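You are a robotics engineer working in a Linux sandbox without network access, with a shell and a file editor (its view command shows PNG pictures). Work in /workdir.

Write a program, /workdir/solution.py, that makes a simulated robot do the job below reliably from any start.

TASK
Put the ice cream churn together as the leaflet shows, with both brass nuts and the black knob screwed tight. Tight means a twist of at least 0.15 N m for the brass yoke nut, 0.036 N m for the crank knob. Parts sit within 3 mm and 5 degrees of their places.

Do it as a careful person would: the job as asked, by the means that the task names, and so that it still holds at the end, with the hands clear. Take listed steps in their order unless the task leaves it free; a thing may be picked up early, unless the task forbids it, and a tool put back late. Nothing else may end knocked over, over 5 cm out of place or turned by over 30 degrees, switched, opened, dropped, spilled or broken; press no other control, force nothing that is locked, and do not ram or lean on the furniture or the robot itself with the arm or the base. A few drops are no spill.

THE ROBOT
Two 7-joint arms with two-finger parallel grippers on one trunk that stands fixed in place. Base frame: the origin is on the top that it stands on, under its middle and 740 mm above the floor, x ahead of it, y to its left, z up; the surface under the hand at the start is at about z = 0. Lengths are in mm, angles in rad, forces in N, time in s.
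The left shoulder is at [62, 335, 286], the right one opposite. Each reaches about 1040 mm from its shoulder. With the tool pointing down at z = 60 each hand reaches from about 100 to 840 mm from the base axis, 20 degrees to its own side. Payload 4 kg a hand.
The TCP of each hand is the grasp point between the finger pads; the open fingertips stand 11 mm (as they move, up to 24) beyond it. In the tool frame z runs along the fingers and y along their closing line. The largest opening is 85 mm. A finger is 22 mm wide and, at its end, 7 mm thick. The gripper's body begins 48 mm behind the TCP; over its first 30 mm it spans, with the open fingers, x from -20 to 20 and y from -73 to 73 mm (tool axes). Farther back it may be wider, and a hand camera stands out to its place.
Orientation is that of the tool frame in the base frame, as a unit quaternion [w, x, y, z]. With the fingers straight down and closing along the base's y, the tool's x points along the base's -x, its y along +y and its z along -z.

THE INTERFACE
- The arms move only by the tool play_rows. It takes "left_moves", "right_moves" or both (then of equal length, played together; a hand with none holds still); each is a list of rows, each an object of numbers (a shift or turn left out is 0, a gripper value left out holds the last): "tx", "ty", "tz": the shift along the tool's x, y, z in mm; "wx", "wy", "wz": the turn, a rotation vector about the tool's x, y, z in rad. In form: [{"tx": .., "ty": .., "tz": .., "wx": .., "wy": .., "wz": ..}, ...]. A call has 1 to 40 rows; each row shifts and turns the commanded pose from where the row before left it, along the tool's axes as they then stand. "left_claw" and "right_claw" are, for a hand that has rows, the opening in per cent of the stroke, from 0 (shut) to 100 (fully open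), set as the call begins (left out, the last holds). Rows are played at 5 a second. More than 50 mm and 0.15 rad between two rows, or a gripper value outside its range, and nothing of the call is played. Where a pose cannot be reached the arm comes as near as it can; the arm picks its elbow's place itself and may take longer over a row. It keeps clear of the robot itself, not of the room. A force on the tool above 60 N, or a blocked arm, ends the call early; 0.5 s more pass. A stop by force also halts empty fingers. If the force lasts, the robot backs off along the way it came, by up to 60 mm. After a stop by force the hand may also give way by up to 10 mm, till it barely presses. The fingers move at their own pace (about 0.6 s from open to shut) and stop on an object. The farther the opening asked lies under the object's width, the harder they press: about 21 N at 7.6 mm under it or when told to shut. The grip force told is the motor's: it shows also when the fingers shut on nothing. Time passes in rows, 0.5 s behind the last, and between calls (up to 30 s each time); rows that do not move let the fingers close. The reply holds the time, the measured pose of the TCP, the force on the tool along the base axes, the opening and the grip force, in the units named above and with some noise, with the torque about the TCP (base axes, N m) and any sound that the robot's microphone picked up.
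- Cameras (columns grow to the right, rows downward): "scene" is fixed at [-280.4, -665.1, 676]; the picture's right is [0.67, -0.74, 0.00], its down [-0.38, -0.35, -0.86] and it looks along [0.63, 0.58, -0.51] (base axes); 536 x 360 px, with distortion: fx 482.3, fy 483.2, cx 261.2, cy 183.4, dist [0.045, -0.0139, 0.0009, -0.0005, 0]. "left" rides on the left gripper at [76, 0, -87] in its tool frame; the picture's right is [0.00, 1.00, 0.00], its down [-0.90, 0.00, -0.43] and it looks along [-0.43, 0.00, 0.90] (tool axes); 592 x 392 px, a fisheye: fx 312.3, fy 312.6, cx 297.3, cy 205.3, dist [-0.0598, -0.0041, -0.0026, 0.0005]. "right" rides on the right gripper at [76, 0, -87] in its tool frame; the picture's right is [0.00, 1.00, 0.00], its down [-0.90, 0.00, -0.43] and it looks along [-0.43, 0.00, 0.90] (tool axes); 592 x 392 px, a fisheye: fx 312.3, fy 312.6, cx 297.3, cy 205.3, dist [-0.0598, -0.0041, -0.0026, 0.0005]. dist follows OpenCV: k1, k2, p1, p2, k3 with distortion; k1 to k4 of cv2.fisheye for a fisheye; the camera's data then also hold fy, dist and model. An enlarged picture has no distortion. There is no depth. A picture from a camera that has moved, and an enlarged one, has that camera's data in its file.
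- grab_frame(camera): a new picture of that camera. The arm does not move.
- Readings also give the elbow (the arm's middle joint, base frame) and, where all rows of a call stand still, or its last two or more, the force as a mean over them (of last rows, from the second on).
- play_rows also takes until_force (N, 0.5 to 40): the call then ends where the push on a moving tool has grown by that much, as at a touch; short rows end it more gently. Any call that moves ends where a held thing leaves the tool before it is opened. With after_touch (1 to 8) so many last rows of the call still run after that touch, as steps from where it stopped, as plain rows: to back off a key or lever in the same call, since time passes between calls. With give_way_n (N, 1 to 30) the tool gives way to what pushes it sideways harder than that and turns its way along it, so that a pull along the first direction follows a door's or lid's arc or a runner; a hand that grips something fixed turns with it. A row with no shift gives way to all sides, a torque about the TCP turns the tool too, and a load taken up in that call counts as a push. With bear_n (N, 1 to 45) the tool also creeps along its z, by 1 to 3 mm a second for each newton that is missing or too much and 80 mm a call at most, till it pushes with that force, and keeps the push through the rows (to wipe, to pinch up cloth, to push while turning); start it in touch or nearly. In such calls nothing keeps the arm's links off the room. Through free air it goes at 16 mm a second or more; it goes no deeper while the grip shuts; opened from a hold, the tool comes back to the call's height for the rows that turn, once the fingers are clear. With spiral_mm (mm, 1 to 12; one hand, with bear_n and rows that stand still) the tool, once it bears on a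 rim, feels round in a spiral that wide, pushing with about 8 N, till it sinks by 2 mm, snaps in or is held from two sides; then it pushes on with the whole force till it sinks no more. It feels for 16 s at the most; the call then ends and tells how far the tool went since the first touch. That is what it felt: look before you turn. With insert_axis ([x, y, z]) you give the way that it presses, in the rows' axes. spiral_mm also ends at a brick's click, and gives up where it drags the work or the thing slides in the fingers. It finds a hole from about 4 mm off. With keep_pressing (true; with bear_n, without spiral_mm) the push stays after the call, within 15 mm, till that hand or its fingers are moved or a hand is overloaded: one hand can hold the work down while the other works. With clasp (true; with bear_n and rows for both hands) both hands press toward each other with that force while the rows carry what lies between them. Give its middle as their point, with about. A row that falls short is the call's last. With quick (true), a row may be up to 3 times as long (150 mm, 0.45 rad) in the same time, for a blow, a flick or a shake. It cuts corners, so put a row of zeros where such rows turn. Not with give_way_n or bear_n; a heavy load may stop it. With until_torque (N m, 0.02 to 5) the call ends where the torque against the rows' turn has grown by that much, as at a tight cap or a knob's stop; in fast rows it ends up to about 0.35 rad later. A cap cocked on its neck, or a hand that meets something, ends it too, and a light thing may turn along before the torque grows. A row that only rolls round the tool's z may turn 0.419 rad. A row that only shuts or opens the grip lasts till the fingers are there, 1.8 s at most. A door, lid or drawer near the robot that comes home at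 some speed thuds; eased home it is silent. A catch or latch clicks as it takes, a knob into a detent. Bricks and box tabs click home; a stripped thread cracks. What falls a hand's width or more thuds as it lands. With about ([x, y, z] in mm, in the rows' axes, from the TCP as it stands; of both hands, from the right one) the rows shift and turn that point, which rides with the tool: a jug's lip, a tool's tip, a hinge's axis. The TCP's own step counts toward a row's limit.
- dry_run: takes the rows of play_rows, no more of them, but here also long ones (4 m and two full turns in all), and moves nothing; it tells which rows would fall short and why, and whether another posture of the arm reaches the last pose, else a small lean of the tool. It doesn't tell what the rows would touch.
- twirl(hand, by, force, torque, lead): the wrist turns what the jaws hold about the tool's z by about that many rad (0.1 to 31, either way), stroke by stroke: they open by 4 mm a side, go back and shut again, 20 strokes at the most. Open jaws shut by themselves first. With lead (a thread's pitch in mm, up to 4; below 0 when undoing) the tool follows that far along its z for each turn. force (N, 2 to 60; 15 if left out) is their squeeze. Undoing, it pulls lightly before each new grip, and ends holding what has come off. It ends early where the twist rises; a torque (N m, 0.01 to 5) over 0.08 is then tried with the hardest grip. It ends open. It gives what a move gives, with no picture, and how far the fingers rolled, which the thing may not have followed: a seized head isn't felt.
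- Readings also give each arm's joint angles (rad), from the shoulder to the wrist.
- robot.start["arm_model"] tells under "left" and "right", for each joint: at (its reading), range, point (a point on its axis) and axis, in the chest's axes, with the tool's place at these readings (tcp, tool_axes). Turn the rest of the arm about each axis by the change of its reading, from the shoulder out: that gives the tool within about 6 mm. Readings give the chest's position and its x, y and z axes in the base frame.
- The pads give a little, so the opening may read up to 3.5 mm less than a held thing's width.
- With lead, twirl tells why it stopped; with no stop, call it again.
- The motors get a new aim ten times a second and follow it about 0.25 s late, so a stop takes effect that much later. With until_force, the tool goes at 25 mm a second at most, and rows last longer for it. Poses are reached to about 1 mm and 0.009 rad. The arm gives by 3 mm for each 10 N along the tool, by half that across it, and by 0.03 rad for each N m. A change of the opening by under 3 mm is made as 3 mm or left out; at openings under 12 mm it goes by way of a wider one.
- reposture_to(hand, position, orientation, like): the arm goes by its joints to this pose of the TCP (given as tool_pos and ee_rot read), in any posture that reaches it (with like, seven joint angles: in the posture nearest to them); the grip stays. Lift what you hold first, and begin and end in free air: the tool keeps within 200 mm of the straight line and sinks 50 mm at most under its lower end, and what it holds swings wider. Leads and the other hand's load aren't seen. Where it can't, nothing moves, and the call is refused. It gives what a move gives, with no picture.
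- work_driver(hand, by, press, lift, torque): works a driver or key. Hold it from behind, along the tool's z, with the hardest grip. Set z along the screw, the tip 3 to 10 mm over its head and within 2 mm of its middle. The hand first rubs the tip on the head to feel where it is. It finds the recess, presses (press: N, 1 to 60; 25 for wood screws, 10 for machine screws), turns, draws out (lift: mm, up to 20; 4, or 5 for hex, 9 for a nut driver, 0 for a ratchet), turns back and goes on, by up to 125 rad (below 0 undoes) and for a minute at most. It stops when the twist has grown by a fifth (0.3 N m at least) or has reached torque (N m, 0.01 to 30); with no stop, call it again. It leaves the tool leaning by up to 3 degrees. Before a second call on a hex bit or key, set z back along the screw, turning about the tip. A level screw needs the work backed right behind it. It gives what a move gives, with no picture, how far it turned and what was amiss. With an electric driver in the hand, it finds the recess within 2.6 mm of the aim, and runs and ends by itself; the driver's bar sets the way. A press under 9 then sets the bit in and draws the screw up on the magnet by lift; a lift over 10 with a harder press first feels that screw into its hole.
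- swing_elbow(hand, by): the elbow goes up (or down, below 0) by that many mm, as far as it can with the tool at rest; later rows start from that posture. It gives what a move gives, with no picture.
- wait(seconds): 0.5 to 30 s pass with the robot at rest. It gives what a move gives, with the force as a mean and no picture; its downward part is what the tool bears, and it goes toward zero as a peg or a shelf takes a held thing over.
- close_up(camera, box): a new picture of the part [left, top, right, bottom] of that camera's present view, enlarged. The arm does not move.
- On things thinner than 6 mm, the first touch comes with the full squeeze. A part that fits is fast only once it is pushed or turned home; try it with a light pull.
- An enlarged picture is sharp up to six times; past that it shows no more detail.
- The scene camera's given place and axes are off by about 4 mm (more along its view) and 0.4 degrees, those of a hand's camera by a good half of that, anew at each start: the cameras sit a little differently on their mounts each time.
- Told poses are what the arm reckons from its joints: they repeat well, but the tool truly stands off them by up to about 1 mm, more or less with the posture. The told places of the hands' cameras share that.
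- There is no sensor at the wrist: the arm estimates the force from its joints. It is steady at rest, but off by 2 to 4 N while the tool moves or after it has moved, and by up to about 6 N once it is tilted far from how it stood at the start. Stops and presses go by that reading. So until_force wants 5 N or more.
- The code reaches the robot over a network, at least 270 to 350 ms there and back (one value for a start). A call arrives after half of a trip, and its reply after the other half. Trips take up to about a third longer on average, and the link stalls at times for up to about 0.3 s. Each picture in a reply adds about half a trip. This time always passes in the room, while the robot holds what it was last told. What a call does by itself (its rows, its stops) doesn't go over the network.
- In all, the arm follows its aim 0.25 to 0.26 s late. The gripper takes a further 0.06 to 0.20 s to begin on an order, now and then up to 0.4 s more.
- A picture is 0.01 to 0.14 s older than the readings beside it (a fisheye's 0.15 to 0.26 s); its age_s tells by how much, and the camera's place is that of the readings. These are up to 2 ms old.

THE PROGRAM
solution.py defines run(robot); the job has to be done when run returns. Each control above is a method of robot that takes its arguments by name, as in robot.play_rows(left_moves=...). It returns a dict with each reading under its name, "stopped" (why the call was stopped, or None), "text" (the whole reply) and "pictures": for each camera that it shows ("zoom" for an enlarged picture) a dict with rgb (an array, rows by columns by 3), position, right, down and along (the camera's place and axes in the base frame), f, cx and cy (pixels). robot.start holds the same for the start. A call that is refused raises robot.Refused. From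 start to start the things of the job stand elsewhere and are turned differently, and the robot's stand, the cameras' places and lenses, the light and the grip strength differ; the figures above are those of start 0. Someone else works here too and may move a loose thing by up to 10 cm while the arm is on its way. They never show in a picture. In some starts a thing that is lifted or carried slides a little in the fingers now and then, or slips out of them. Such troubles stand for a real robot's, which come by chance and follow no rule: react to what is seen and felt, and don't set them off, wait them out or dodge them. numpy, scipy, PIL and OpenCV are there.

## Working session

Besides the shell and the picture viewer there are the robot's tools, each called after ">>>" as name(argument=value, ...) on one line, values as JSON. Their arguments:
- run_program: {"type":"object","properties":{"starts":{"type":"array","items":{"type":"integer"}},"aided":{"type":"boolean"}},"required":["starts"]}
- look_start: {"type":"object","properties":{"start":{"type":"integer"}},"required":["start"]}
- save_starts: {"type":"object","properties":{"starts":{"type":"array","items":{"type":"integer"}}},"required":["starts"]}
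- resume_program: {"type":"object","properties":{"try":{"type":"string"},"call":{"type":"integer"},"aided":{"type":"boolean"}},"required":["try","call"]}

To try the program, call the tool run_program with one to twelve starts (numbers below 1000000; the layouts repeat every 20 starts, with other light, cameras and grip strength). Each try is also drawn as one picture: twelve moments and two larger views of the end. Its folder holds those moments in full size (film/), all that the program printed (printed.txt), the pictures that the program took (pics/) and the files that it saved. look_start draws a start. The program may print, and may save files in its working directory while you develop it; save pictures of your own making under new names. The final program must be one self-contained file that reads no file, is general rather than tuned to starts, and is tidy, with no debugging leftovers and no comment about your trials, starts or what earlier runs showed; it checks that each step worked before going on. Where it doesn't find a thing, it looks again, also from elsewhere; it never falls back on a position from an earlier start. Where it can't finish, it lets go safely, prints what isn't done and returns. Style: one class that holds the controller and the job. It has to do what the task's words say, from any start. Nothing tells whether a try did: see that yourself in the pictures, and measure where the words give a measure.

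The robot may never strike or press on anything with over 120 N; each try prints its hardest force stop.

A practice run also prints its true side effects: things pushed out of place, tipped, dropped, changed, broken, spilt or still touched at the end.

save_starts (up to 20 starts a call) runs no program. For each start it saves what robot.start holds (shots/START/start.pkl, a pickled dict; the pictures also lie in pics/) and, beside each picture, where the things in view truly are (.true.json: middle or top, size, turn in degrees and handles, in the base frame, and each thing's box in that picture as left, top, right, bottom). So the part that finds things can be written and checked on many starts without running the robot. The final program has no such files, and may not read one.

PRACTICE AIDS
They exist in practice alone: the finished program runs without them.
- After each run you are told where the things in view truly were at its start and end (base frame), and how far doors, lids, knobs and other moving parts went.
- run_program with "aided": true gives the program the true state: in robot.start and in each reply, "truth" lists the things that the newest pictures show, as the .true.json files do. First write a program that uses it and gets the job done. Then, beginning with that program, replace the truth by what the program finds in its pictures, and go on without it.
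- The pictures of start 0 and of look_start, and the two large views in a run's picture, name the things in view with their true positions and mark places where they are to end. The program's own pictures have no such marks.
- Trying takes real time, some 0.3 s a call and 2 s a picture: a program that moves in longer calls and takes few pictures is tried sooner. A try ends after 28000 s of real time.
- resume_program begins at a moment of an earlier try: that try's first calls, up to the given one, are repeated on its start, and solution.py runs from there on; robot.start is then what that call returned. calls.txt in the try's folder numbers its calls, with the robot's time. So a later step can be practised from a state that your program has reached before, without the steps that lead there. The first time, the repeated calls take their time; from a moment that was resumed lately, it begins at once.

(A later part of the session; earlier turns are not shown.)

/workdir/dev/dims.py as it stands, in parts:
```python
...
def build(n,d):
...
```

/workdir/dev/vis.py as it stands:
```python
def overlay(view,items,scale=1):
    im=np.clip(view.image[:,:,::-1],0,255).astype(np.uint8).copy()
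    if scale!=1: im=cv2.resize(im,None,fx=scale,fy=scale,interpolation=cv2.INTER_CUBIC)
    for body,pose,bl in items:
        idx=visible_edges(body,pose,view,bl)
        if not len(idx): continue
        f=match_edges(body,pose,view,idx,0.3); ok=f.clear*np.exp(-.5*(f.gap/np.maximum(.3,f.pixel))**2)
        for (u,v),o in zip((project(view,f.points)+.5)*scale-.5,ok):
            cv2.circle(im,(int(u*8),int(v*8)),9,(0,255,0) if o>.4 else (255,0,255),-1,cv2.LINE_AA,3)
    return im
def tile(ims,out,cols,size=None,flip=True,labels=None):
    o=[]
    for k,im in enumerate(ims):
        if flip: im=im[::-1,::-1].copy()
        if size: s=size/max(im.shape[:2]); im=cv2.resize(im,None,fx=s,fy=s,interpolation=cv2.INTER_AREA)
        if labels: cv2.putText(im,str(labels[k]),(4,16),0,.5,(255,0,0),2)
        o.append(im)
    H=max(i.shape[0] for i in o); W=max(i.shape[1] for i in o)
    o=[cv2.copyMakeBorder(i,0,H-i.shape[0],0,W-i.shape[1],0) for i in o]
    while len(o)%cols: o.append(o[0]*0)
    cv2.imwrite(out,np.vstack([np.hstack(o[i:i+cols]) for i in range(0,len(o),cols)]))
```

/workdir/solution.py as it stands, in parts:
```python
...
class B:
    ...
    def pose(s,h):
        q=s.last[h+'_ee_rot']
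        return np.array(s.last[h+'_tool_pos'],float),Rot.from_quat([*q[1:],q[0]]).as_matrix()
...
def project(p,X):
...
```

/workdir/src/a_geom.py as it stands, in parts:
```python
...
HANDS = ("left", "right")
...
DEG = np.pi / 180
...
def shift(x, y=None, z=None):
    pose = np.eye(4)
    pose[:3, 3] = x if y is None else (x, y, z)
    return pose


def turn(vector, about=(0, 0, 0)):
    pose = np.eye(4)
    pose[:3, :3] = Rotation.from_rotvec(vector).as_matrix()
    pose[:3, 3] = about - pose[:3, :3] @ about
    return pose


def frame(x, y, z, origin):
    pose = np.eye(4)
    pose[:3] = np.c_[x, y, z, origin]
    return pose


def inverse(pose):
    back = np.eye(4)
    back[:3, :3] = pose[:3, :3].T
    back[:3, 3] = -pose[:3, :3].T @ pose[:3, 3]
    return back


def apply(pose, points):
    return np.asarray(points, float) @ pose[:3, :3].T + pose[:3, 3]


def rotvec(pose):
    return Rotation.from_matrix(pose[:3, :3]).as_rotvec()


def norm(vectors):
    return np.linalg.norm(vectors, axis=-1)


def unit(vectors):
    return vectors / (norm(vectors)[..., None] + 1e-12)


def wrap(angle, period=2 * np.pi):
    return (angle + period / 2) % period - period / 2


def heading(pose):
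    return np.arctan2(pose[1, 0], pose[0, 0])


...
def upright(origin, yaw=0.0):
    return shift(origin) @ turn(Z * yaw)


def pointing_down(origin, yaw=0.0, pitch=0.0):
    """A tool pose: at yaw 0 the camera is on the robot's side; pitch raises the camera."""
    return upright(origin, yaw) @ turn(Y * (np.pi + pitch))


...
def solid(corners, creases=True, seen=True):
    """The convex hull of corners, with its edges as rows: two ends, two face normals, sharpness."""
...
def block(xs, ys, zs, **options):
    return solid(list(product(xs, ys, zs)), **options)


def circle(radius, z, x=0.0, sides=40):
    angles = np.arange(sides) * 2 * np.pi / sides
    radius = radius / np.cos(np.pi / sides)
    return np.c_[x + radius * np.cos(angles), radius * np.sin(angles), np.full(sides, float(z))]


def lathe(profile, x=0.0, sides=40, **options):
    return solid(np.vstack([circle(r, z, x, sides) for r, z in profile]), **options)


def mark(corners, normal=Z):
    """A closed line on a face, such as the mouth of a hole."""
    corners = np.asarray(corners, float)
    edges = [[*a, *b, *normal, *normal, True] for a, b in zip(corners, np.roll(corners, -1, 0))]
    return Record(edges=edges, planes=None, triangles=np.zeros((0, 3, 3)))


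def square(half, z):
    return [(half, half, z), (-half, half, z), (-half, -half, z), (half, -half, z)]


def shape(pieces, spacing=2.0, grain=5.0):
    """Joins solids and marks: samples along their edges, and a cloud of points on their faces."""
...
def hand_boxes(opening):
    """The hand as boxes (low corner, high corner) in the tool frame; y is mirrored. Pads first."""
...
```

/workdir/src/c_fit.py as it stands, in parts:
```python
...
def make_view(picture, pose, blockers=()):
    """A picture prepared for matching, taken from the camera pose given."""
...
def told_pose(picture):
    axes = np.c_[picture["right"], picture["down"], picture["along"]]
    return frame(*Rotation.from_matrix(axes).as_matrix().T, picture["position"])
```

View /workdir/tmp/a.png

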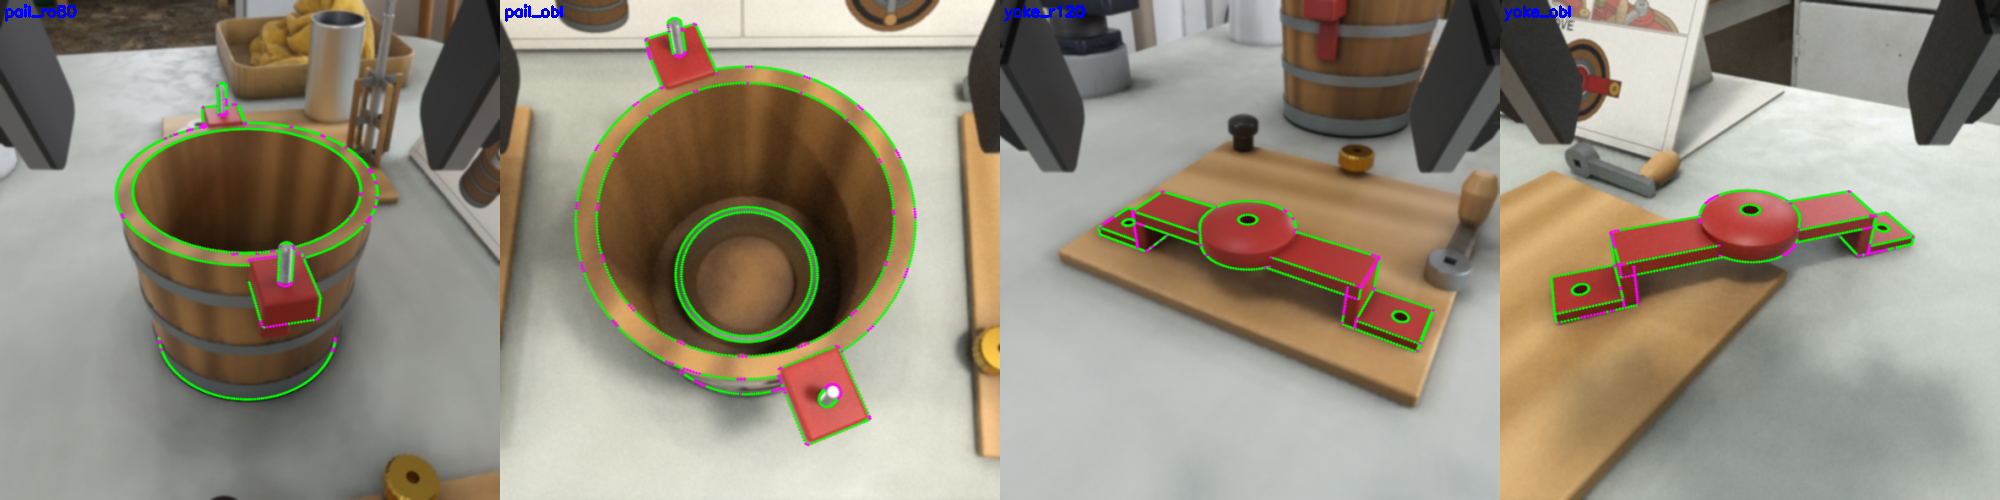

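```bash
cd /workdir
cat > src/b_parts.py <<'EOF'
# ---------------------------------------------------------------- the things

STUD_X, STUD_TOP, LUG_TOP = 88.1, 144.0, 123.0
FOOT, BAR_TOP, YOKE_TOP = 5.5, 26.6, 35.0
DASHER_TOP, CRANK_REACH, BOARD_TOP = 165.0, 56.1, 9.0


def pail_shape():
    pieces = [mark(circle(radius, z, sides=60))
              for radius, z in ((74.1, 122), (65, 122), (40.1, 33.6), (36.9, 33.6), (63.7, 0))]
    for k in range(20):
        pieces.append(solid([(radius * np.cos(angle), radius * np.sin(angle), z)
                             for angle in np.array([k - 0.02, k + 1.02]) * np.pi / 10
                             for radius, z in ((73.6, 122), (66.5, 122), (63.7, 0), (54, 0))], seen=False))
    pieces.append(lathe([(55, 0), (55, 13.5)], sides=16, seen=False))
    for side in (-1, 1):
        pieces += [block((side * 70.3, side * 100.9), (-12.8, 12.8), (109, LUG_TOP), creases=False),
                   lathe([(3, LUG_TOP), (3, 143), (2, STUD_TOP)], side * STUD_X, 24, creases=False)]
    return shape(pieces, 3.0)


def can_shape():
    return shape([lathe([(27.5, 0), (29, 1.5), (29, 108)]), mark(circle(27, 108))], 2.5)


def shaft_pieces(start):
    return [lathe([(4.45, start), (4.45, 140.6), (3.5, 141.6)], sides=24, creases=False),
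            block((-2.9, 2.9), (-2.9, 2.9), (141.6, 153.2)),
            lathe([(2.5, 153.2), (2.5, 164), (1.6, DASHER_TOP)], sides=24, creases=False)]


def dasher_shape():
    pieces = shaft_pieces(0)
    for side in (-1, 1):
        bars = [((side * 18.1, side * 24.65), (-1.8, 1.8), (2.3, 84.9))]
        bars += [((side * 4, side * 18.1), (-1.4, 1.4), z) for z in ((0, 6.6), (38.5, 45.8), (77.7, 84.5))]
        for out, across, z in bars:
            pieces += [block(out, across, z, creases=False), block(across, out, z, creases=False)]
    return shape(pieces, 2.5, 4.0)


def cover_shape():
    return shape([lathe([(23.5, 0), (25.7, 3), (25.7, 5.9)], creases=False),
                  lathe([(29.6, 5.9), (29.6, 8.9), (12, 12.9)]), lathe([(12, 12.9), (12, 24)]),
                  mark(circle(5.25, 24, sides=24)), mark(circle(5.25, 0, sides=24), -Z)], 2.0, 3.0)


def yoke_shape():
    pieces = [lathe([(25.85, 20.9), (25.85, 31.8), (10, YOKE_TOP)], creases=False),
              mark(circle(5.05, YOKE_TOP, sides=24))]
    for side in (-1, 1):
        pieces += [block((side * 69.9, side * 101), (-14, 14), (0, FOOT)),
                   block((side * 63.3, side * 69.9), (-14, 14), (0, 24.6), creases=False),
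                   block((side * 15, side * 69.6), (-14, 14), (19, BAR_TOP)),
                   mark(circle(3.95, FOOT, side * STUD_X, 24))]
    return shape(pieces, 2.5, 4.0)


def nut_shape():
    return shape([lathe([(12, 4.4), (13.7, 6.3), (13.7, 14.2), (12, 17)], creases=False),
                  lathe([(7.4, 0), (7.4, 4.4)], sides=24), mark(circle(12, 17)),
                  mark(circle(3.35, 17, sides=24)), mark(circle(3.35, 0, sides=24), -Z)], 1.5, 3.0)


def crank_shape():
    handle = [(5.5, 6.9), (8.9, 14.4), (10.3, 32.3), (7.45, 40.8), (6.2, 42)]
    return shape([lathe([(11.7, 0), (11.7, 12.2)]), block((10, 66), (-5.4, 5.4), (0, 6.9)),
                  lathe(handle, CRANK_REACH, 24, creases=False),
                  mark(square(3.17, 12.2)), mark(square(3.17, 0), -Z)], 1.5, 3.0)


def knob_shape():
    head = [(11.6, 15), (12.8, 16.6), (12.8, 24.5), (11.7, 26.4), (6, 29)]
    return shape([lathe([(8.8, 0), (8.8, 15)], sides=32), lathe(head, sides=32, creases=False),
                  mark(circle(2.8, 0, sides=24), -Z)], 1.5, 3.0)


EOF
cat > src/d_arm.py <<'EOF'
# ---------------------------------------------------------------- the arms

def arm_layout(model, chest):
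    """Shoulder, link lengths, joint senses and limits, from the arm's model stretched upright."""
    points = np.array([*model["point"], model["tcp"]], float)
    axes = np.array(model["axis"], float)
    for joint, angle in enumerate(model["at"]):
        back = turn(-angle * axes[joint], points[joint])
        points[joint + 1:] = apply(back, points[joint + 1:])
        axes[joint + 1:] = axes[joint + 1:] @ back[:3, :3].T
    return Record(shoulder=np.r_[points[0, :2], points[1, 2]] + chest, links=np.diff(points[1::2, 2]),
                  senses=np.sign(axes[:, 1] + axes[:, 2]), limits=np.array(model["range"])[:, 1])


def euler_angles(matrices):
    """Both sets of z-y-z angles of rotation matrices."""
    first = np.arctan2(matrices[..., 1, 2], matrices[..., 0, 2])
    second = np.arccos(np.clip(matrices[..., 2, 2], -1, 1))
    third = np.arctan2(matrices[..., 2, 1], -matrices[..., 2, 0])
    return wrap(np.stack([np.stack([first, second, third], -1),
                          np.stack([first + np.pi, -second, third + np.pi], -1)], -2))


def postures(arm, poses):
    """Joint angles (pose, posture, joint) that reach the poses with the elbow up, and the room that
    each posture leaves to the limits, in rad."""
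    poses = np.asarray(poses)[:, None]
    upper, fore, hand = arm.links
    line = poses[..., :3, 3] - hand * poses[..., :3, 2] - arm.shoulder
    span, line = norm(line)[..., None], unit(line)
    near = np.minimum((upper ** 2 - fore ** 2 + span ** 2) / (2 * span), upper - 0.01)
    up = unit(Z - line * line[..., 2:])
    out = np.cross(up, line) * np.sign(arm.shoulder[1])
    swing = np.arange(-30, 61, 15)[:, None] * DEG
    elbow = near * line + np.sqrt(upper ** 2 - near ** 2) * (np.cos(swing) * up + np.sin(swing) * out)
    first, second = unit(elbow), unit(span * line - elbow)
    hinge = unit(np.cross(first, second))
    shoulder, forearm = (np.stack([np.cross(hinge, link), hinge, link], -1) for link in (first, second))
    bend = np.arccos(np.clip((first * second).sum(-1), -1, 1))[..., None]
    inner = euler_angles(shoulder)
    outer = euler_angles(forearm.swapaxes(-1, -2) @ poses[..., :3, :3] * (-1, -1, 1))
    joints = np.concatenate([np.concatenate([inner[..., i, :], bend, outer[..., j, :]], -1)
                             for i, j in product((0, 1), (0, 1))], 1) * arm.senses
    room = (arm.limits - np.abs(joints)).min(-1)
    return joints, np.minimum(room, (upper + fore - 8 - span[..., 0]) / 120)


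def between(start, goal, step, angle, long_way=False):
    """Poses from start (left out) to goal along a straight line, turning evenly."""
    spin = rotvec(goal @ inverse(start))
    if long_way:
        spin = spin - 2 * np.pi * unit(spin)
    line = goal[:3, 3] - start[:3, 3]
    count = int(max(1, np.ceil(norm(line) / step), np.ceil(norm(spin) / angle)))
    return [shift(line * k / count) @ turn(spin * k / count, start[:3, 3]) @ start
            for k in range(1, count + 1)]


def rows_through(poses):
    """The rows that lead from the first pose through the others."""
    steps = (inverse(a) @ b for a, b in zip(poses, poses[1:]))
    return [dict(zip(("tx", "ty", "tz", "wx", "wy", "wz"), map(float, (*step[:3, 3], *rotvec(step)))))
            for step in steps]


def box_gaps(boxes, points):
    """Each box's distance to the nearest of the points (tool frame); below 0 where one is inside."""
    if not len(points):
        return np.full(len(boxes), 100.0)
    points = np.c_[points[:, 0], np.abs(points[:, 1]), points[:, 2]]
    low = np.where(boxes[:, 0] == 0, (0, -99, 0), boxes[:, 0])
    outside = np.maximum(low[:, None] - points, points - boxes[:, 1, None])
    return (norm(np.maximum(outside, 0)) + np.minimum(outside.max(-1), 0)).min(1)


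EOF
cat > dev/core0.py <<'EOF'
np.set_printoptions(precision=2,suppress=True,linewidth=170)
import time,pickle
class Core:
    def __init__(self, robot):
        self.robot=robot; self.state=dict(robot.start)
        self.arms={h:arm_layout(robot.start['arm_model'][h],robot.start['chest position']) for h in HANDS}
        self.aim={h:self.tool(h) for h in HANDS}
        self.lens={h:make_view(robot.start['pictures'][h],np.eye(4)) for h in HANDS}
        self.mount={h:inverse(self.tool(h))@told_pose(robot.start['pictures'][h]) for h in HANDS}
        self.offset={h:np.eye(4) for h in HANDS}
        self.truth={}; self.note(robot.start); self.k=0
    def note(self,r):
        for t in r.get('truth') or []:
            n=t['name']
            if n=='brass yoke nut': n+=' L' if t['centre'][1]>self.truth['ice cream pail']['centre'][1] else ' R'
            self.truth[n]=t
    def call(self,name,**a):
        r=getattr(self.robot,name)(**a); self.note(r)
        if 'clock' in r: self.state=r
        return r
    def tool(self,h):
        w,x,y,z=self.state[h+'_ee_rot']
        return frame(*Rotation.from_quat([x,y,z,w]).as_matrix().T,self.state[h+'_tool_pos'])
    def opening(self,h): return self.state[h+'_gripper_width']
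    def rep(self,h,tag=''):
        l=self.state
        print(tag,h,'t',l['clock'],'p',l[h+'_tool_pos'],'yaw %.0f'%(wrap(heading(self.tool(h))-np.pi)/DEG),'F',l[h+'_wrist_force'],'T',l[h+'_wrist_torque'],'w',l[h+'_gripper_width'],'g',l[h+'_grasp_force'],'J7',l[h+'_joint angles'][6],[x for x in l['text'].split('\n') if not x.startswith(('left_','right_','chest','clock','left joints','right joints'))])
    def glide(self,h,*goals,step=40,angle=0.13,claw=None,**o):
        poses=[self.aim[h]]
        for g in goals: poses+=between(poses[-1],g,step,angle)
        rows=rows_through(poses)
        if claw is not None: o[h+'_claw']=float(np.clip(claw/0.85,0,100))
        for k in range(0,len(rows),40):
            r=self.call('play_rows',**{h+'_moves':rows[k:k+40]},**o)
            if r['stopped'] or 'out of reach' in r['text']:
                self.aim[h]=self.tool(h); return r
        self.aim[h]=self.tool(h) if 'bear_n' in o else goals[-1]
        return r
    def grip(self,h,w): return self.glide(h,self.aim[h],claw=w)
    def fly(self,h,goal,then=()):
        J,room=postures(self.arms[h],[goal,*then])
        ok=np.abs(np.diff(J,axis=0)).max((0,2),initial=0)<3
        cost=-4*np.minimum(room.min(0),.5)+.1*np.abs(J[0]-self.state[h+'_joint angles']).sum(-1)+100*~ok+.4*np.abs(np.tile(np.arange(-30,61,15),4)-15)*DEG
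        k=cost.argmin(); x,y,z,w=Rotation.from_matrix(goal[:3,:3]).as_quat()
        if room.min(0)[k]<.05: print('TIGHT',room.min(0)[k])
        self.call('reposture_to',hand=h,position=goal[:3,3].tolist(),orientation=[float(w),float(x),float(y),float(z)],like=J[0,k].tolist()); self.aim[h]=goal
    def hand_shape(self,h):
        return shape([block((a[0],b[0]),(s*a[1],s*b[1]),(a[2],b[2]),creases=False) for a,b in hand_boxes(self.opening(h))[:5] for s in (-1,1)],50,500)
    def look(self,h,centre=None,radius=None,name=None,wait=True):
        if wait: self.call('wait',seconds=.5)
        lens=self.lens[h]; lens.pose=self.tool(h)@self.mount[h]@self.offset[h]
        if centre is None: uv,half=np.array([296.,196]),196
        else:
            uv=project(lens,np.array([centre],float))[0]; half=np.clip(lens.focal[0]*np.arcsin(min(1,radius/norm(centre-lens.pose[:3,3]))),50,196)
        uv=np.clip(uv,half,np.array([592,392])-half)
        p=self.call('close_up',camera=h,box=[int(v) for v in (*(uv-half),*(uv+half))])['pictures']['zoom']
        v=make_view(p,told_pose(p)@self.offset[h],[(self.hand_shape(h),self.tool(h),.5)]); v.told=told_pose(p); v.hand=h; v.tool=self.tool(h)
        if name: pickle.dump(dict(p={k:(a if k!='rgb' else cv2.imencode('.png',a)[1]) for k,a in p.items()},hand=h,tool=self.tool(h),opening=self.opening(h),offset=self.offset[h],truth=dict(self.truth)),open(name+'.pkl','wb'))
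        return v
EOF
cat > dev/e1.py <<'EOF'
def run(robot):
    b=Core(robot); t0=time.time()
    park={'left':pointing_down((330,560,380)),'right':pointing_down((330,-520,380))}
    b.fly('left',park['left'])
    P=np.array(b.truth['ice cream pail']['centre'])
    for h,cy,s in (('right',-190,-1),('left',310,1)):
        for k,(dx,dy,yaw,pitch) in enumerate([(-40,0,0,8),(20,110,-90,0),(70,0,180,0),(20,-130,90,0)]):
            b.fly(h,pointing_down((330+dx,cy+s*dy,360),s*yaw*DEG,pitch*DEG)); b.look(h,name=f's_{h}{k}')
        poses=[pointing_down((P[0],P[1],270),y*DEG) for y in (0,90,180,270)]
        for k,T in enumerate(poses):
            b.fly(h,shift(0,0,70)@T if k==0 else T)
            if k==0: b.glide(h,T)
            b.look(h,P+[0,0,30],115,name=f'c_{h}{k}')
        b.glide(h,shift(0,0,90)@T)
        b.fly(h,park[h])
    print(time.time()-t0)
EOF
cat > dev/build.sh <<'EOF'
#!/bin/bash
cd /workdir; cat src/*.py "$@" > solution.py; python3 -m py_compile solution.py && wc -l solution.py
EOF
chmod +x dev/build.sh; dev/build.sh dev/core0.py dev/e1.py
```

```text
561 solution.py
```

>>> run_program(starts=[1,3], aided=true)

```text
start 1: the program ran to its end; ended at 175 s after 55 calls; force stops 0; side effects: none; picture: runs/009_start1/film.png
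truly, at the start (base frame, mm): ice cream pail middle [212.0, 7.0, 72.0], turned -161.0 degrees; cream can middle [310.0, 269.0, 63.0], turned 20.0 degrees; ice cream dasher middle [432.0, 188.0, 77.0], turned -84.0 degrees; can cover middle [169.0, 299.0, 21.0], turned -108.0 degrees; churn yoke middle [306.0, -290.0, 23.0], turned -178.0 degrees; ice cream crank middle [382.0, -194.0, 21.0], turned 88.0 degrees; brass yoke nut middle [242.0, 162.0, 18.0], turned 6.0 degrees; brass yoke nut middle [184.0, -134.0, 18.0], turned -19.0 degrees; crank knob middle [222.0, -224.0, 24.0], turned 79.0 degrees; churn leaflet middle [516.0, 10.0, 133.0], turned -90.0 degrees; right churn board middle [254.0, -222.0, 5.0], turned -91.0 degrees; left churn board middle [255.0, 245.0, 5.0], turned -90.0 degrees
truly, at the end (base frame, mm): ice cream pail middle [212.0, 7.0, 72.0], turned -161.0 degrees; cream can middle [310.0, 269.0, 63.0], turned 20.0 degrees; ice cream dasher middle [432.0, 188.0, 77.0], turned -84.0 degrees; can cover middle [169.0, 299.0, 21.0], turned -108.0 degrees; churn yoke middle [306.0, -290.0, 23.0], turned -178.0 degrees; ice cream crank middle [382.0, -194.0, 21.0], turned 88.0 degrees; brass yoke nut middle [242.0, 162.0, 18.0], turned 6.0 degrees; brass yoke nut middle [184.0, -134.0, 18.0], turned -19.0 degrees; crank knob middle [222.0, -224.0, 24.0], turned 79.0 degrees; small yellow t-shirt middle [383.0, 480.0, 38.0], its own corners (two of the hem, then the upper outer ends) [[383.0, 468.0, 27.0], [397.0, 486.0, 5.0], [324.0, 502.0, 5.0], [465.0, 520.0, 7.0]], the middle of its top edge [390.0, 541.0, 5.0], 18% lying open; ironing basket middle [380.0, 487.0, 23.0], turned 0.0 degrees
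91.82432246208191

start 3: the program ran to its end; ended at 176 s after 55 calls; force stops 0; side effects: none; picture: runs/009_start3/film.png
truly, at the start (base frame, mm): ice cream pail middle [322.0, 132.0, 72.0], turned 12.0 degrees; cream can middle [536.0, 450.0, 29.0], turned 96.0 degrees; ice cream dasher middle [396.0, 314.0, 92.0], turned -124.0 degrees; can cover middle [250.0, 402.0, 21.0], turned -130.0 degrees; churn yoke middle [345.0, -176.0, 27.0], turned 2.0 degrees; ice cream crank middle [402.0, -15.0, 30.0], turned 9.0 degrees; brass yoke nut middle [268.0, 256.0, 18.0], turned -139.0 degrees; brass yoke nut middle [291.0, -47.0, 18.0], turned -111.0 degrees; crank knob middle [280.0, -108.0, 24.0], turned -88.0 degrees; right churn board middle [341.0, -116.0, 5.0], turned -88.0 degrees; churn leaflet middle [599.0, 134.0, 133.0], turned -89.0 degrees; left churn board middle [355.0, 345.0, 5.0], turned -90.0 degrees; small yellow t-shirt middle [483.0, 580.0, 38.0], its own corners (two of the hem, then the upper outer ends) [[483.0, 568.0, 27.0], [497.0, 586.0, 5.0], [424.0, 602.0, 5.0], [565.0, 620.0, 7.0]], the middle of its top edge [490.0, 641.0, 5.0], 18% lying open; ironing basket middle [480.0, 587.0, 23.0], turned 0.0 degrees
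truly, at the end (base frame, mm): ice cream pail middle [322.0, 132.0, 72.0], turned 12.0 degrees; cream can middle [536.0, 450.0, 29.0], turned 96.0 degrees; ice cream dasher middle [396.0, 314.0, 92.0], turned -124.0 degrees; can cover middle [250.0, 402.0, 21.0], turned -130.0 degrees; churn yoke middle [345.0, -176.0, 27.0], turned 2.0 degrees; ice cream crank middle [402.0, -15.0, 30.0], turned 9.0 degrees; brass yoke nut middle [268.0, 256.0, 18.0], turned -139.0 degrees; brass yoke nut middle [291.0, -47.0, 18.0], turned -111.0 degrees; crank knob middle [280.0, -108.0, 24.0], turned -88.0 degrees; small yellow t-shirt middle [483.0, 580.0, 38.0], its own corners (two of the hem, then the upper outer ends) [[483.0, 568.0, 27.0], [497.0, 586.0, 5.0], [424.0, 602.0, 5.0], [565.0, 620.0, 7.0]], the middle of its top edge [490.0, 641.0, 5.0], 18% lying open; ironing basket middle [480.0, 587.0, 23.0], turned 0.0 degrees; left churn board middle [355.0, 345.0, 5.0], turned -90.0 degrees
82.13926768302917
```

```bash
cd /workdir; ls runs; cat >> dev/vis.py <<'EOF'
def load(f):
    d=pickle.load(open(f,'rb')); p=dict(d['p']); p['rgb']=cv2.imdecode(p['rgb'],1)
    hs=shape([block((a[0],b[0]),(s*a[1],s*b[1]),(a[2],b[2]),creases=False) for a,b in hand_boxes(d['opening'])[:5] for s in (-1,1)],50,500)
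    v=make_view(p,told_pose(p)@d['offset'],[(hs,d['tool'],.5)]); v.told=told_pose(p); v.hand=d['hand']; v.tool=d['tool']; v.truth=d.get('truth'); v.raw=p['rgb']; v.d=d
    return v
EOF
cat > dev/env.py <<'EOF'
import pickle,glob,sys,time,json,os
for _f in sorted(glob.glob('/workdir/src/*.py'))+['/workdir/dev/vis.py']: exec(compile(open(_f).read(),_f,'exec')) if not open(_f).read().startswith('    ') else None
np.set_printoptions(precision=2,suppress=True,linewidth=170)
EOF
python3 -c "
exec(open('dev/env.py').read())
d=sorted(glob.glob('runs/*_start1'))[-1]
fs=sorted(glob.glob(d+'/s_*.pkl'))
tile([load(f).raw[:,:,::-1] for f in fs],'tmp/a.png',4,480,labels=[f[-12:-4] for f in fs]); print(load(fs[0]).focal,load(fs[0]).middle)"
```

```text
002_start1
003_start0
004_start0
005_start0
006_start5
007_start5
008_start5
009_start1
009_start3
[295. 295.] [299.1 318.4]
```

View /workdir/tmp/a.png

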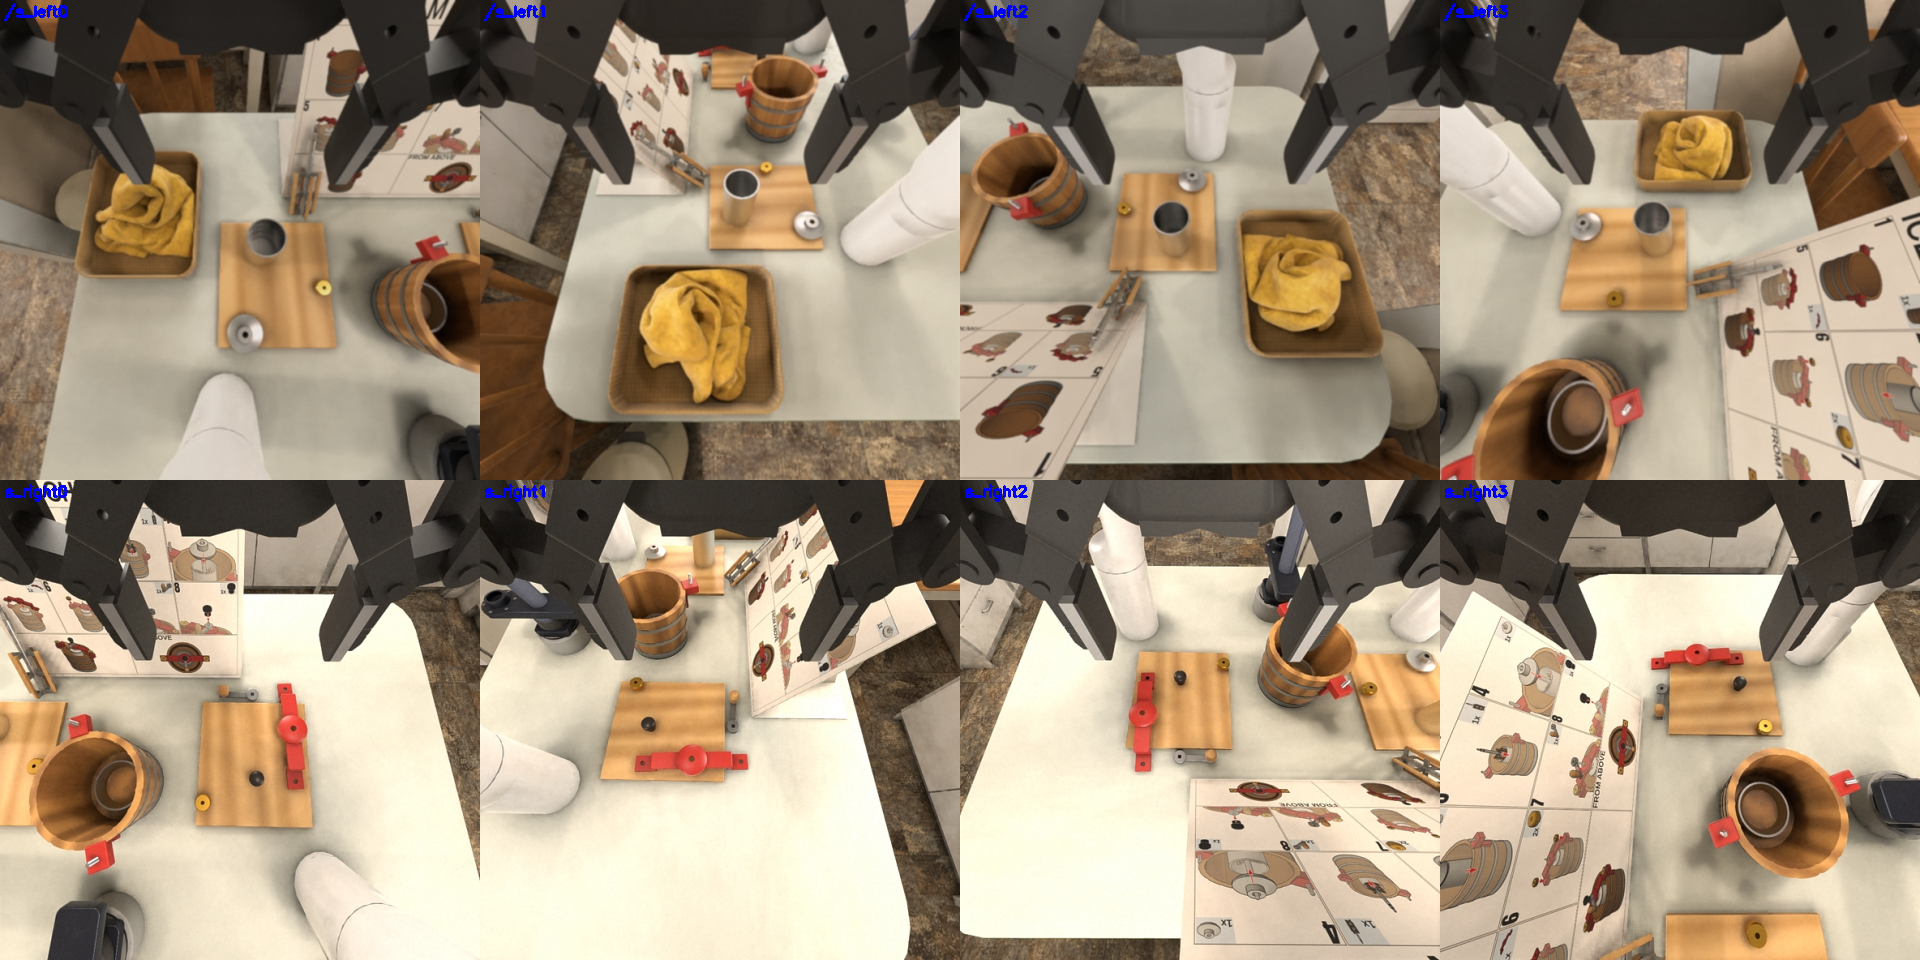

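```bash
cd /workdir && ls -R src dev | head -50 && cat src/a_geom.py
```

```text
dev:
D.json
build.sh
bundle.py
core0.py
dims.py
e1.py
env.py
fit1.py
grid.py
k0.py
lib0.py
mont.py
vis.py

src:
a_geom.py
b_parts.py
c_fit.py
d_arm.py
"""Puts the ice cream churn together: can, dasher, cover, yoke, nuts, crank, knob.

Every part is known by its shape. The hand cameras find it by matching that shape's edges, on the
table, in the fingers and on the churn. Poses are 4 x 4 matrices, in mm and rad.
"""
from itertools import product
from types import SimpleNamespace as Record

import cv2
import numpy as np
from scipy.ndimage import maximum_filter
from scipy.spatial import ConvexHull, cKDTree
from scipy.spatial.transform import Rotation

HANDS = ("left", "right")
X, Y, Z = np.eye(3)
DEG = np.pi / 180


# ---------------------------------------------------------------- poses

def shift(x, y=None, z=None):
    pose = np.eye(4)
    pose[:3, 3] = x if y is None else (x, y, z)
    return pose


def turn(vector, about=(0, 0, 0)):
    pose = np.eye(4)
    pose[:3, :3] = Rotation.from_rotvec(vector).as_matrix()
    pose[:3, 3] = about - pose[:3, :3] @ about
    return pose


def frame(x, y, z, origin):
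    pose = np.eye(4)
    pose[:3] = np.c_[x, y, z, origin]
    return pose


def inverse(pose):
    back = np.eye(4)
    back[:3, :3] = pose[:3, :3].T
    back[:3, 3] = -pose[:3, :3].T @ pose[:3, 3]
    return back


def apply(pose, points):
    return np.asarray(points, float) @ pose[:3, :3].T + pose[:3, 3]


def rotvec(pose):
    return Rotation.from_matrix(pose[:3, :3]).as_rotvec()


def norm(vectors):
    return np.linalg.norm(vectors, axis=-1)


def unit(vectors):
    return vectors / (norm(vectors)[..., None] + 1e-12)


def wrap(angle, period=2 * np.pi):
    return (angle + period / 2) % period - period / 2


def heading(pose):
    return np.arctan2(pose[1, 0], pose[0, 0])


def lean(pose):
    return np.arccos(np.clip(pose[2, 2], -1, 1))


def upright(origin, yaw=0.0):
    return shift(origin) @ turn(Z * yaw)


def pointing_down(origin, yaw=0.0, pitch=0.0):
    """A tool pose: at yaw 0 the camera is on the robot's side; pitch raises the camera."""
    return upright(origin, yaw) @ turn(Y * (np.pi + pitch))


# ---------------------------------------------------------------- shapes

def solid(corners, creases=True, seen=True):
    """The convex hull of corners, with its edges as rows: two ends, two face normals, sharpness."""
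    corners = np.asarray(corners, float)
    hull = ConvexHull(corners)
    faces = hull.equations
    edges = []
    for face, others in enumerate(hull.neighbors if seen else ()):
        for k, other in enumerate(others):
            flat = faces[face, :3] @ faces[other, :3]
            if other > face and flat < 0.99999:
                ends = corners[np.delete(hull.simplices[face], k)].ravel()
                edges.append([*ends, *faces[face, :3], *faces[other, :3], creases and flat < 0.85])
    return Record(edges=edges, planes=np.unique(faces.round(4), axis=0),
                  triangles=corners[hull.simplices])


def block(xs, ys, zs, **options):
    return solid(list(product(xs, ys, zs)), **options)


def circle(radius, z, x=0.0, sides=40):
    angles = np.arange(sides) * 2 * np.pi / sides
    radius = radius / np.cos(np.pi / sides)
    return np.c_[x + radius * np.cos(angles), radius * np.sin(angles), np.full(sides, float(z))]


def lathe(profile, x=0.0, sides=40, **options):
    return solid(np.vstack([circle(r, z, x, sides) for r, z in profile]), **options)


def mark(corners, normal=Z):
    """A closed line on a face, such as the mouth of a hole."""
    corners = np.asarray(corners, float)
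    edges = [[*a, *b, *normal, *normal, True] for a, b in zip(corners, np.roll(corners, -1, 0))]
    return Record(edges=edges, planes=None, triangles=np.zeros((0, 3, 3)))


def square(half, z):
    return [(half, half, z), (-half, half, z), (-half, -half, z), (half, -half, z)]


def shape(pieces, spacing=2.0, grain=5.0):
    """Joins solids and marks: samples along their edges, and a cloud of points on their faces."""
    edges = np.array([edge for piece in pieces for edge in piece.edges], float).reshape(-1, 13)
    spans = edges[:, 3:6] - edges[:, :3]
    counts = np.ceil(norm(spans) / spacing).astype(int)
    row = np.repeat(np.arange(len(edges)), counts)
    along = (np.arange(len(row)) - np.repeat(np.cumsum(counts) - counts, counts) + 0.5) / counts[row]
    solids = [piece for piece in pieces if piece.planes is not None]
    triangles = np.vstack([piece.triangles for piece in solids])
    cloud = []
    for triangle in triangles:
        n = int(np.ceil(norm(triangle - np.roll(triangle, 1, 0)).max() / grain))
        i, j = np.triu_indices(n + 1)
        cloud.append(np.c_[i, j - i, n - j] @ triangle / n)
    cloud = np.vstack(cloud)
    cloud = cloud[np.unique(np.floor(cloud / grain), axis=0, return_index=True)[1]]
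    corners = np.unique(triangles.reshape(-1, 3), axis=0)
    centre = (corners.min(0) + corners.max(0)) / 2
    return Record(points=edges[row, :3] + along[:, None] * spans[row], tangents=unit(spans)[row],
                  normals=edges[row, 6:12].reshape(-1, 2, 3), sharp=edges[row, 12] > 0,
                  lengths=(norm(spans) / counts)[row], solids=[bounded(piece) for piece in solids],
                  cloud=cloud, corners=corners, centre=centre, radius=norm(corners - centre).max())


def bounded(piece):
    corners = piece.triangles.reshape(-1, 3)
    centre = (corners.min(0) + corners.max(0)) / 2
    return Record(planes=piece.planes, corners=np.unique(corners, axis=0), centre=centre,
                  radius=norm(corners - centre).max())


def hidden(solids, points, eye, margin):
    """Which points are hidden from the eye by the solids, each grown by margin."""
    rays = eye - points
    ways = unit(rays)
    result = np.zeros(len(points), bool)
    for body in solids:
        near = norm(np.cross(body.centre - points, ways)) < body.radius + abs(margin)
        near = np.flatnonzero(near & ~result)
        if len(near):
            outside = points[near] @ body.planes[:, :3].T + body.planes[:, 3] - margin
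            rate = rays[near] @ body.planes[:, :3].T + 1e-9
            reach = -outside / rate
            enter = np.where(rate < 0, reach, 0).max(1)
            leave = np.where(rate > 0, reach, 1).min(1)
            result[near] = np.maximum(enter, 0) < np.minimum(leave, 1)
    return result


def fingertip(opening):
    """How far the fingertips stand beyond the TCP."""
    return 23.6 - 57.2 + np.sqrt(57.2 ** 2 - (opening / 2 - 5.3) ** 2)


def hand_boxes(opening):
    """The hand as boxes (low corner, high corner) in the tool frame; y is mirrored. Pads first."""
    half, tip = opening / 2, fingertip(opening)
    return np.array([
        [(-11, half, tip - 38), (11, half + 7.5, tip)],
        [(-8, half + 7, tip - 40), (8, half + 14.5, tip - 6.5)],
        [(-18, half + 1, tip - 60), (18, half + 17, tip - 36.5)],
        [(-15, half + 10, tip - 70), (15, half + 35, tip - 43)],
        [(-20, 0, -96), (20, 62 + 0.16 * opening, -48)],
        [(-40, 0, -300), (40, 42, -92)],
        [(40, 0, -126), (100, 16, -84)],
        [(-54, 0, -122), (-40, 16, -84)],
        [(40, 0, -170), (74, 49, -142)]], float)


# ---------------------------------------------------------------- pictures

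def project(view, points):
    """Pixels of points given in the base frame."""
    x, y, z = ((points - view.pose[:3, 3]) @ view.pose[:3, :3]).T
    if view.fisheye is None:
        scale = 1 / np.maximum(z, 1.0)
    else:
        radius = np.hypot(x, y) + 1e-9
        angle = np.arctan2(radius, z)
        bent = np.minimum(angle, 1.2) ** 2
        scale = angle * np.polyval([*view.fisheye[::-1], 1], bent) / radius
    return np.stack([x * scale, y * scale], -1) * view.focal + view.middle


def sample(image, pixels):
    pixels = pixels.astype(np.float32)
    return cv2.remap(image, pixels[..., 0], pixels[..., 1], cv2.INTER_LINEAR,
                     borderMode=cv2.BORDER_REPLICATE)


def in_picture(view, pixels, border=6):
    rows, columns = view.image.shape[:2]
    inside = (pixels > border).all(-1) & (pixels < (columns - border, rows - border)).all(-1)
    if view.fisheye is not None:
        inside &= norm(pixels - view.middle) < 0.92 * view.focal[0]
    return inside
```

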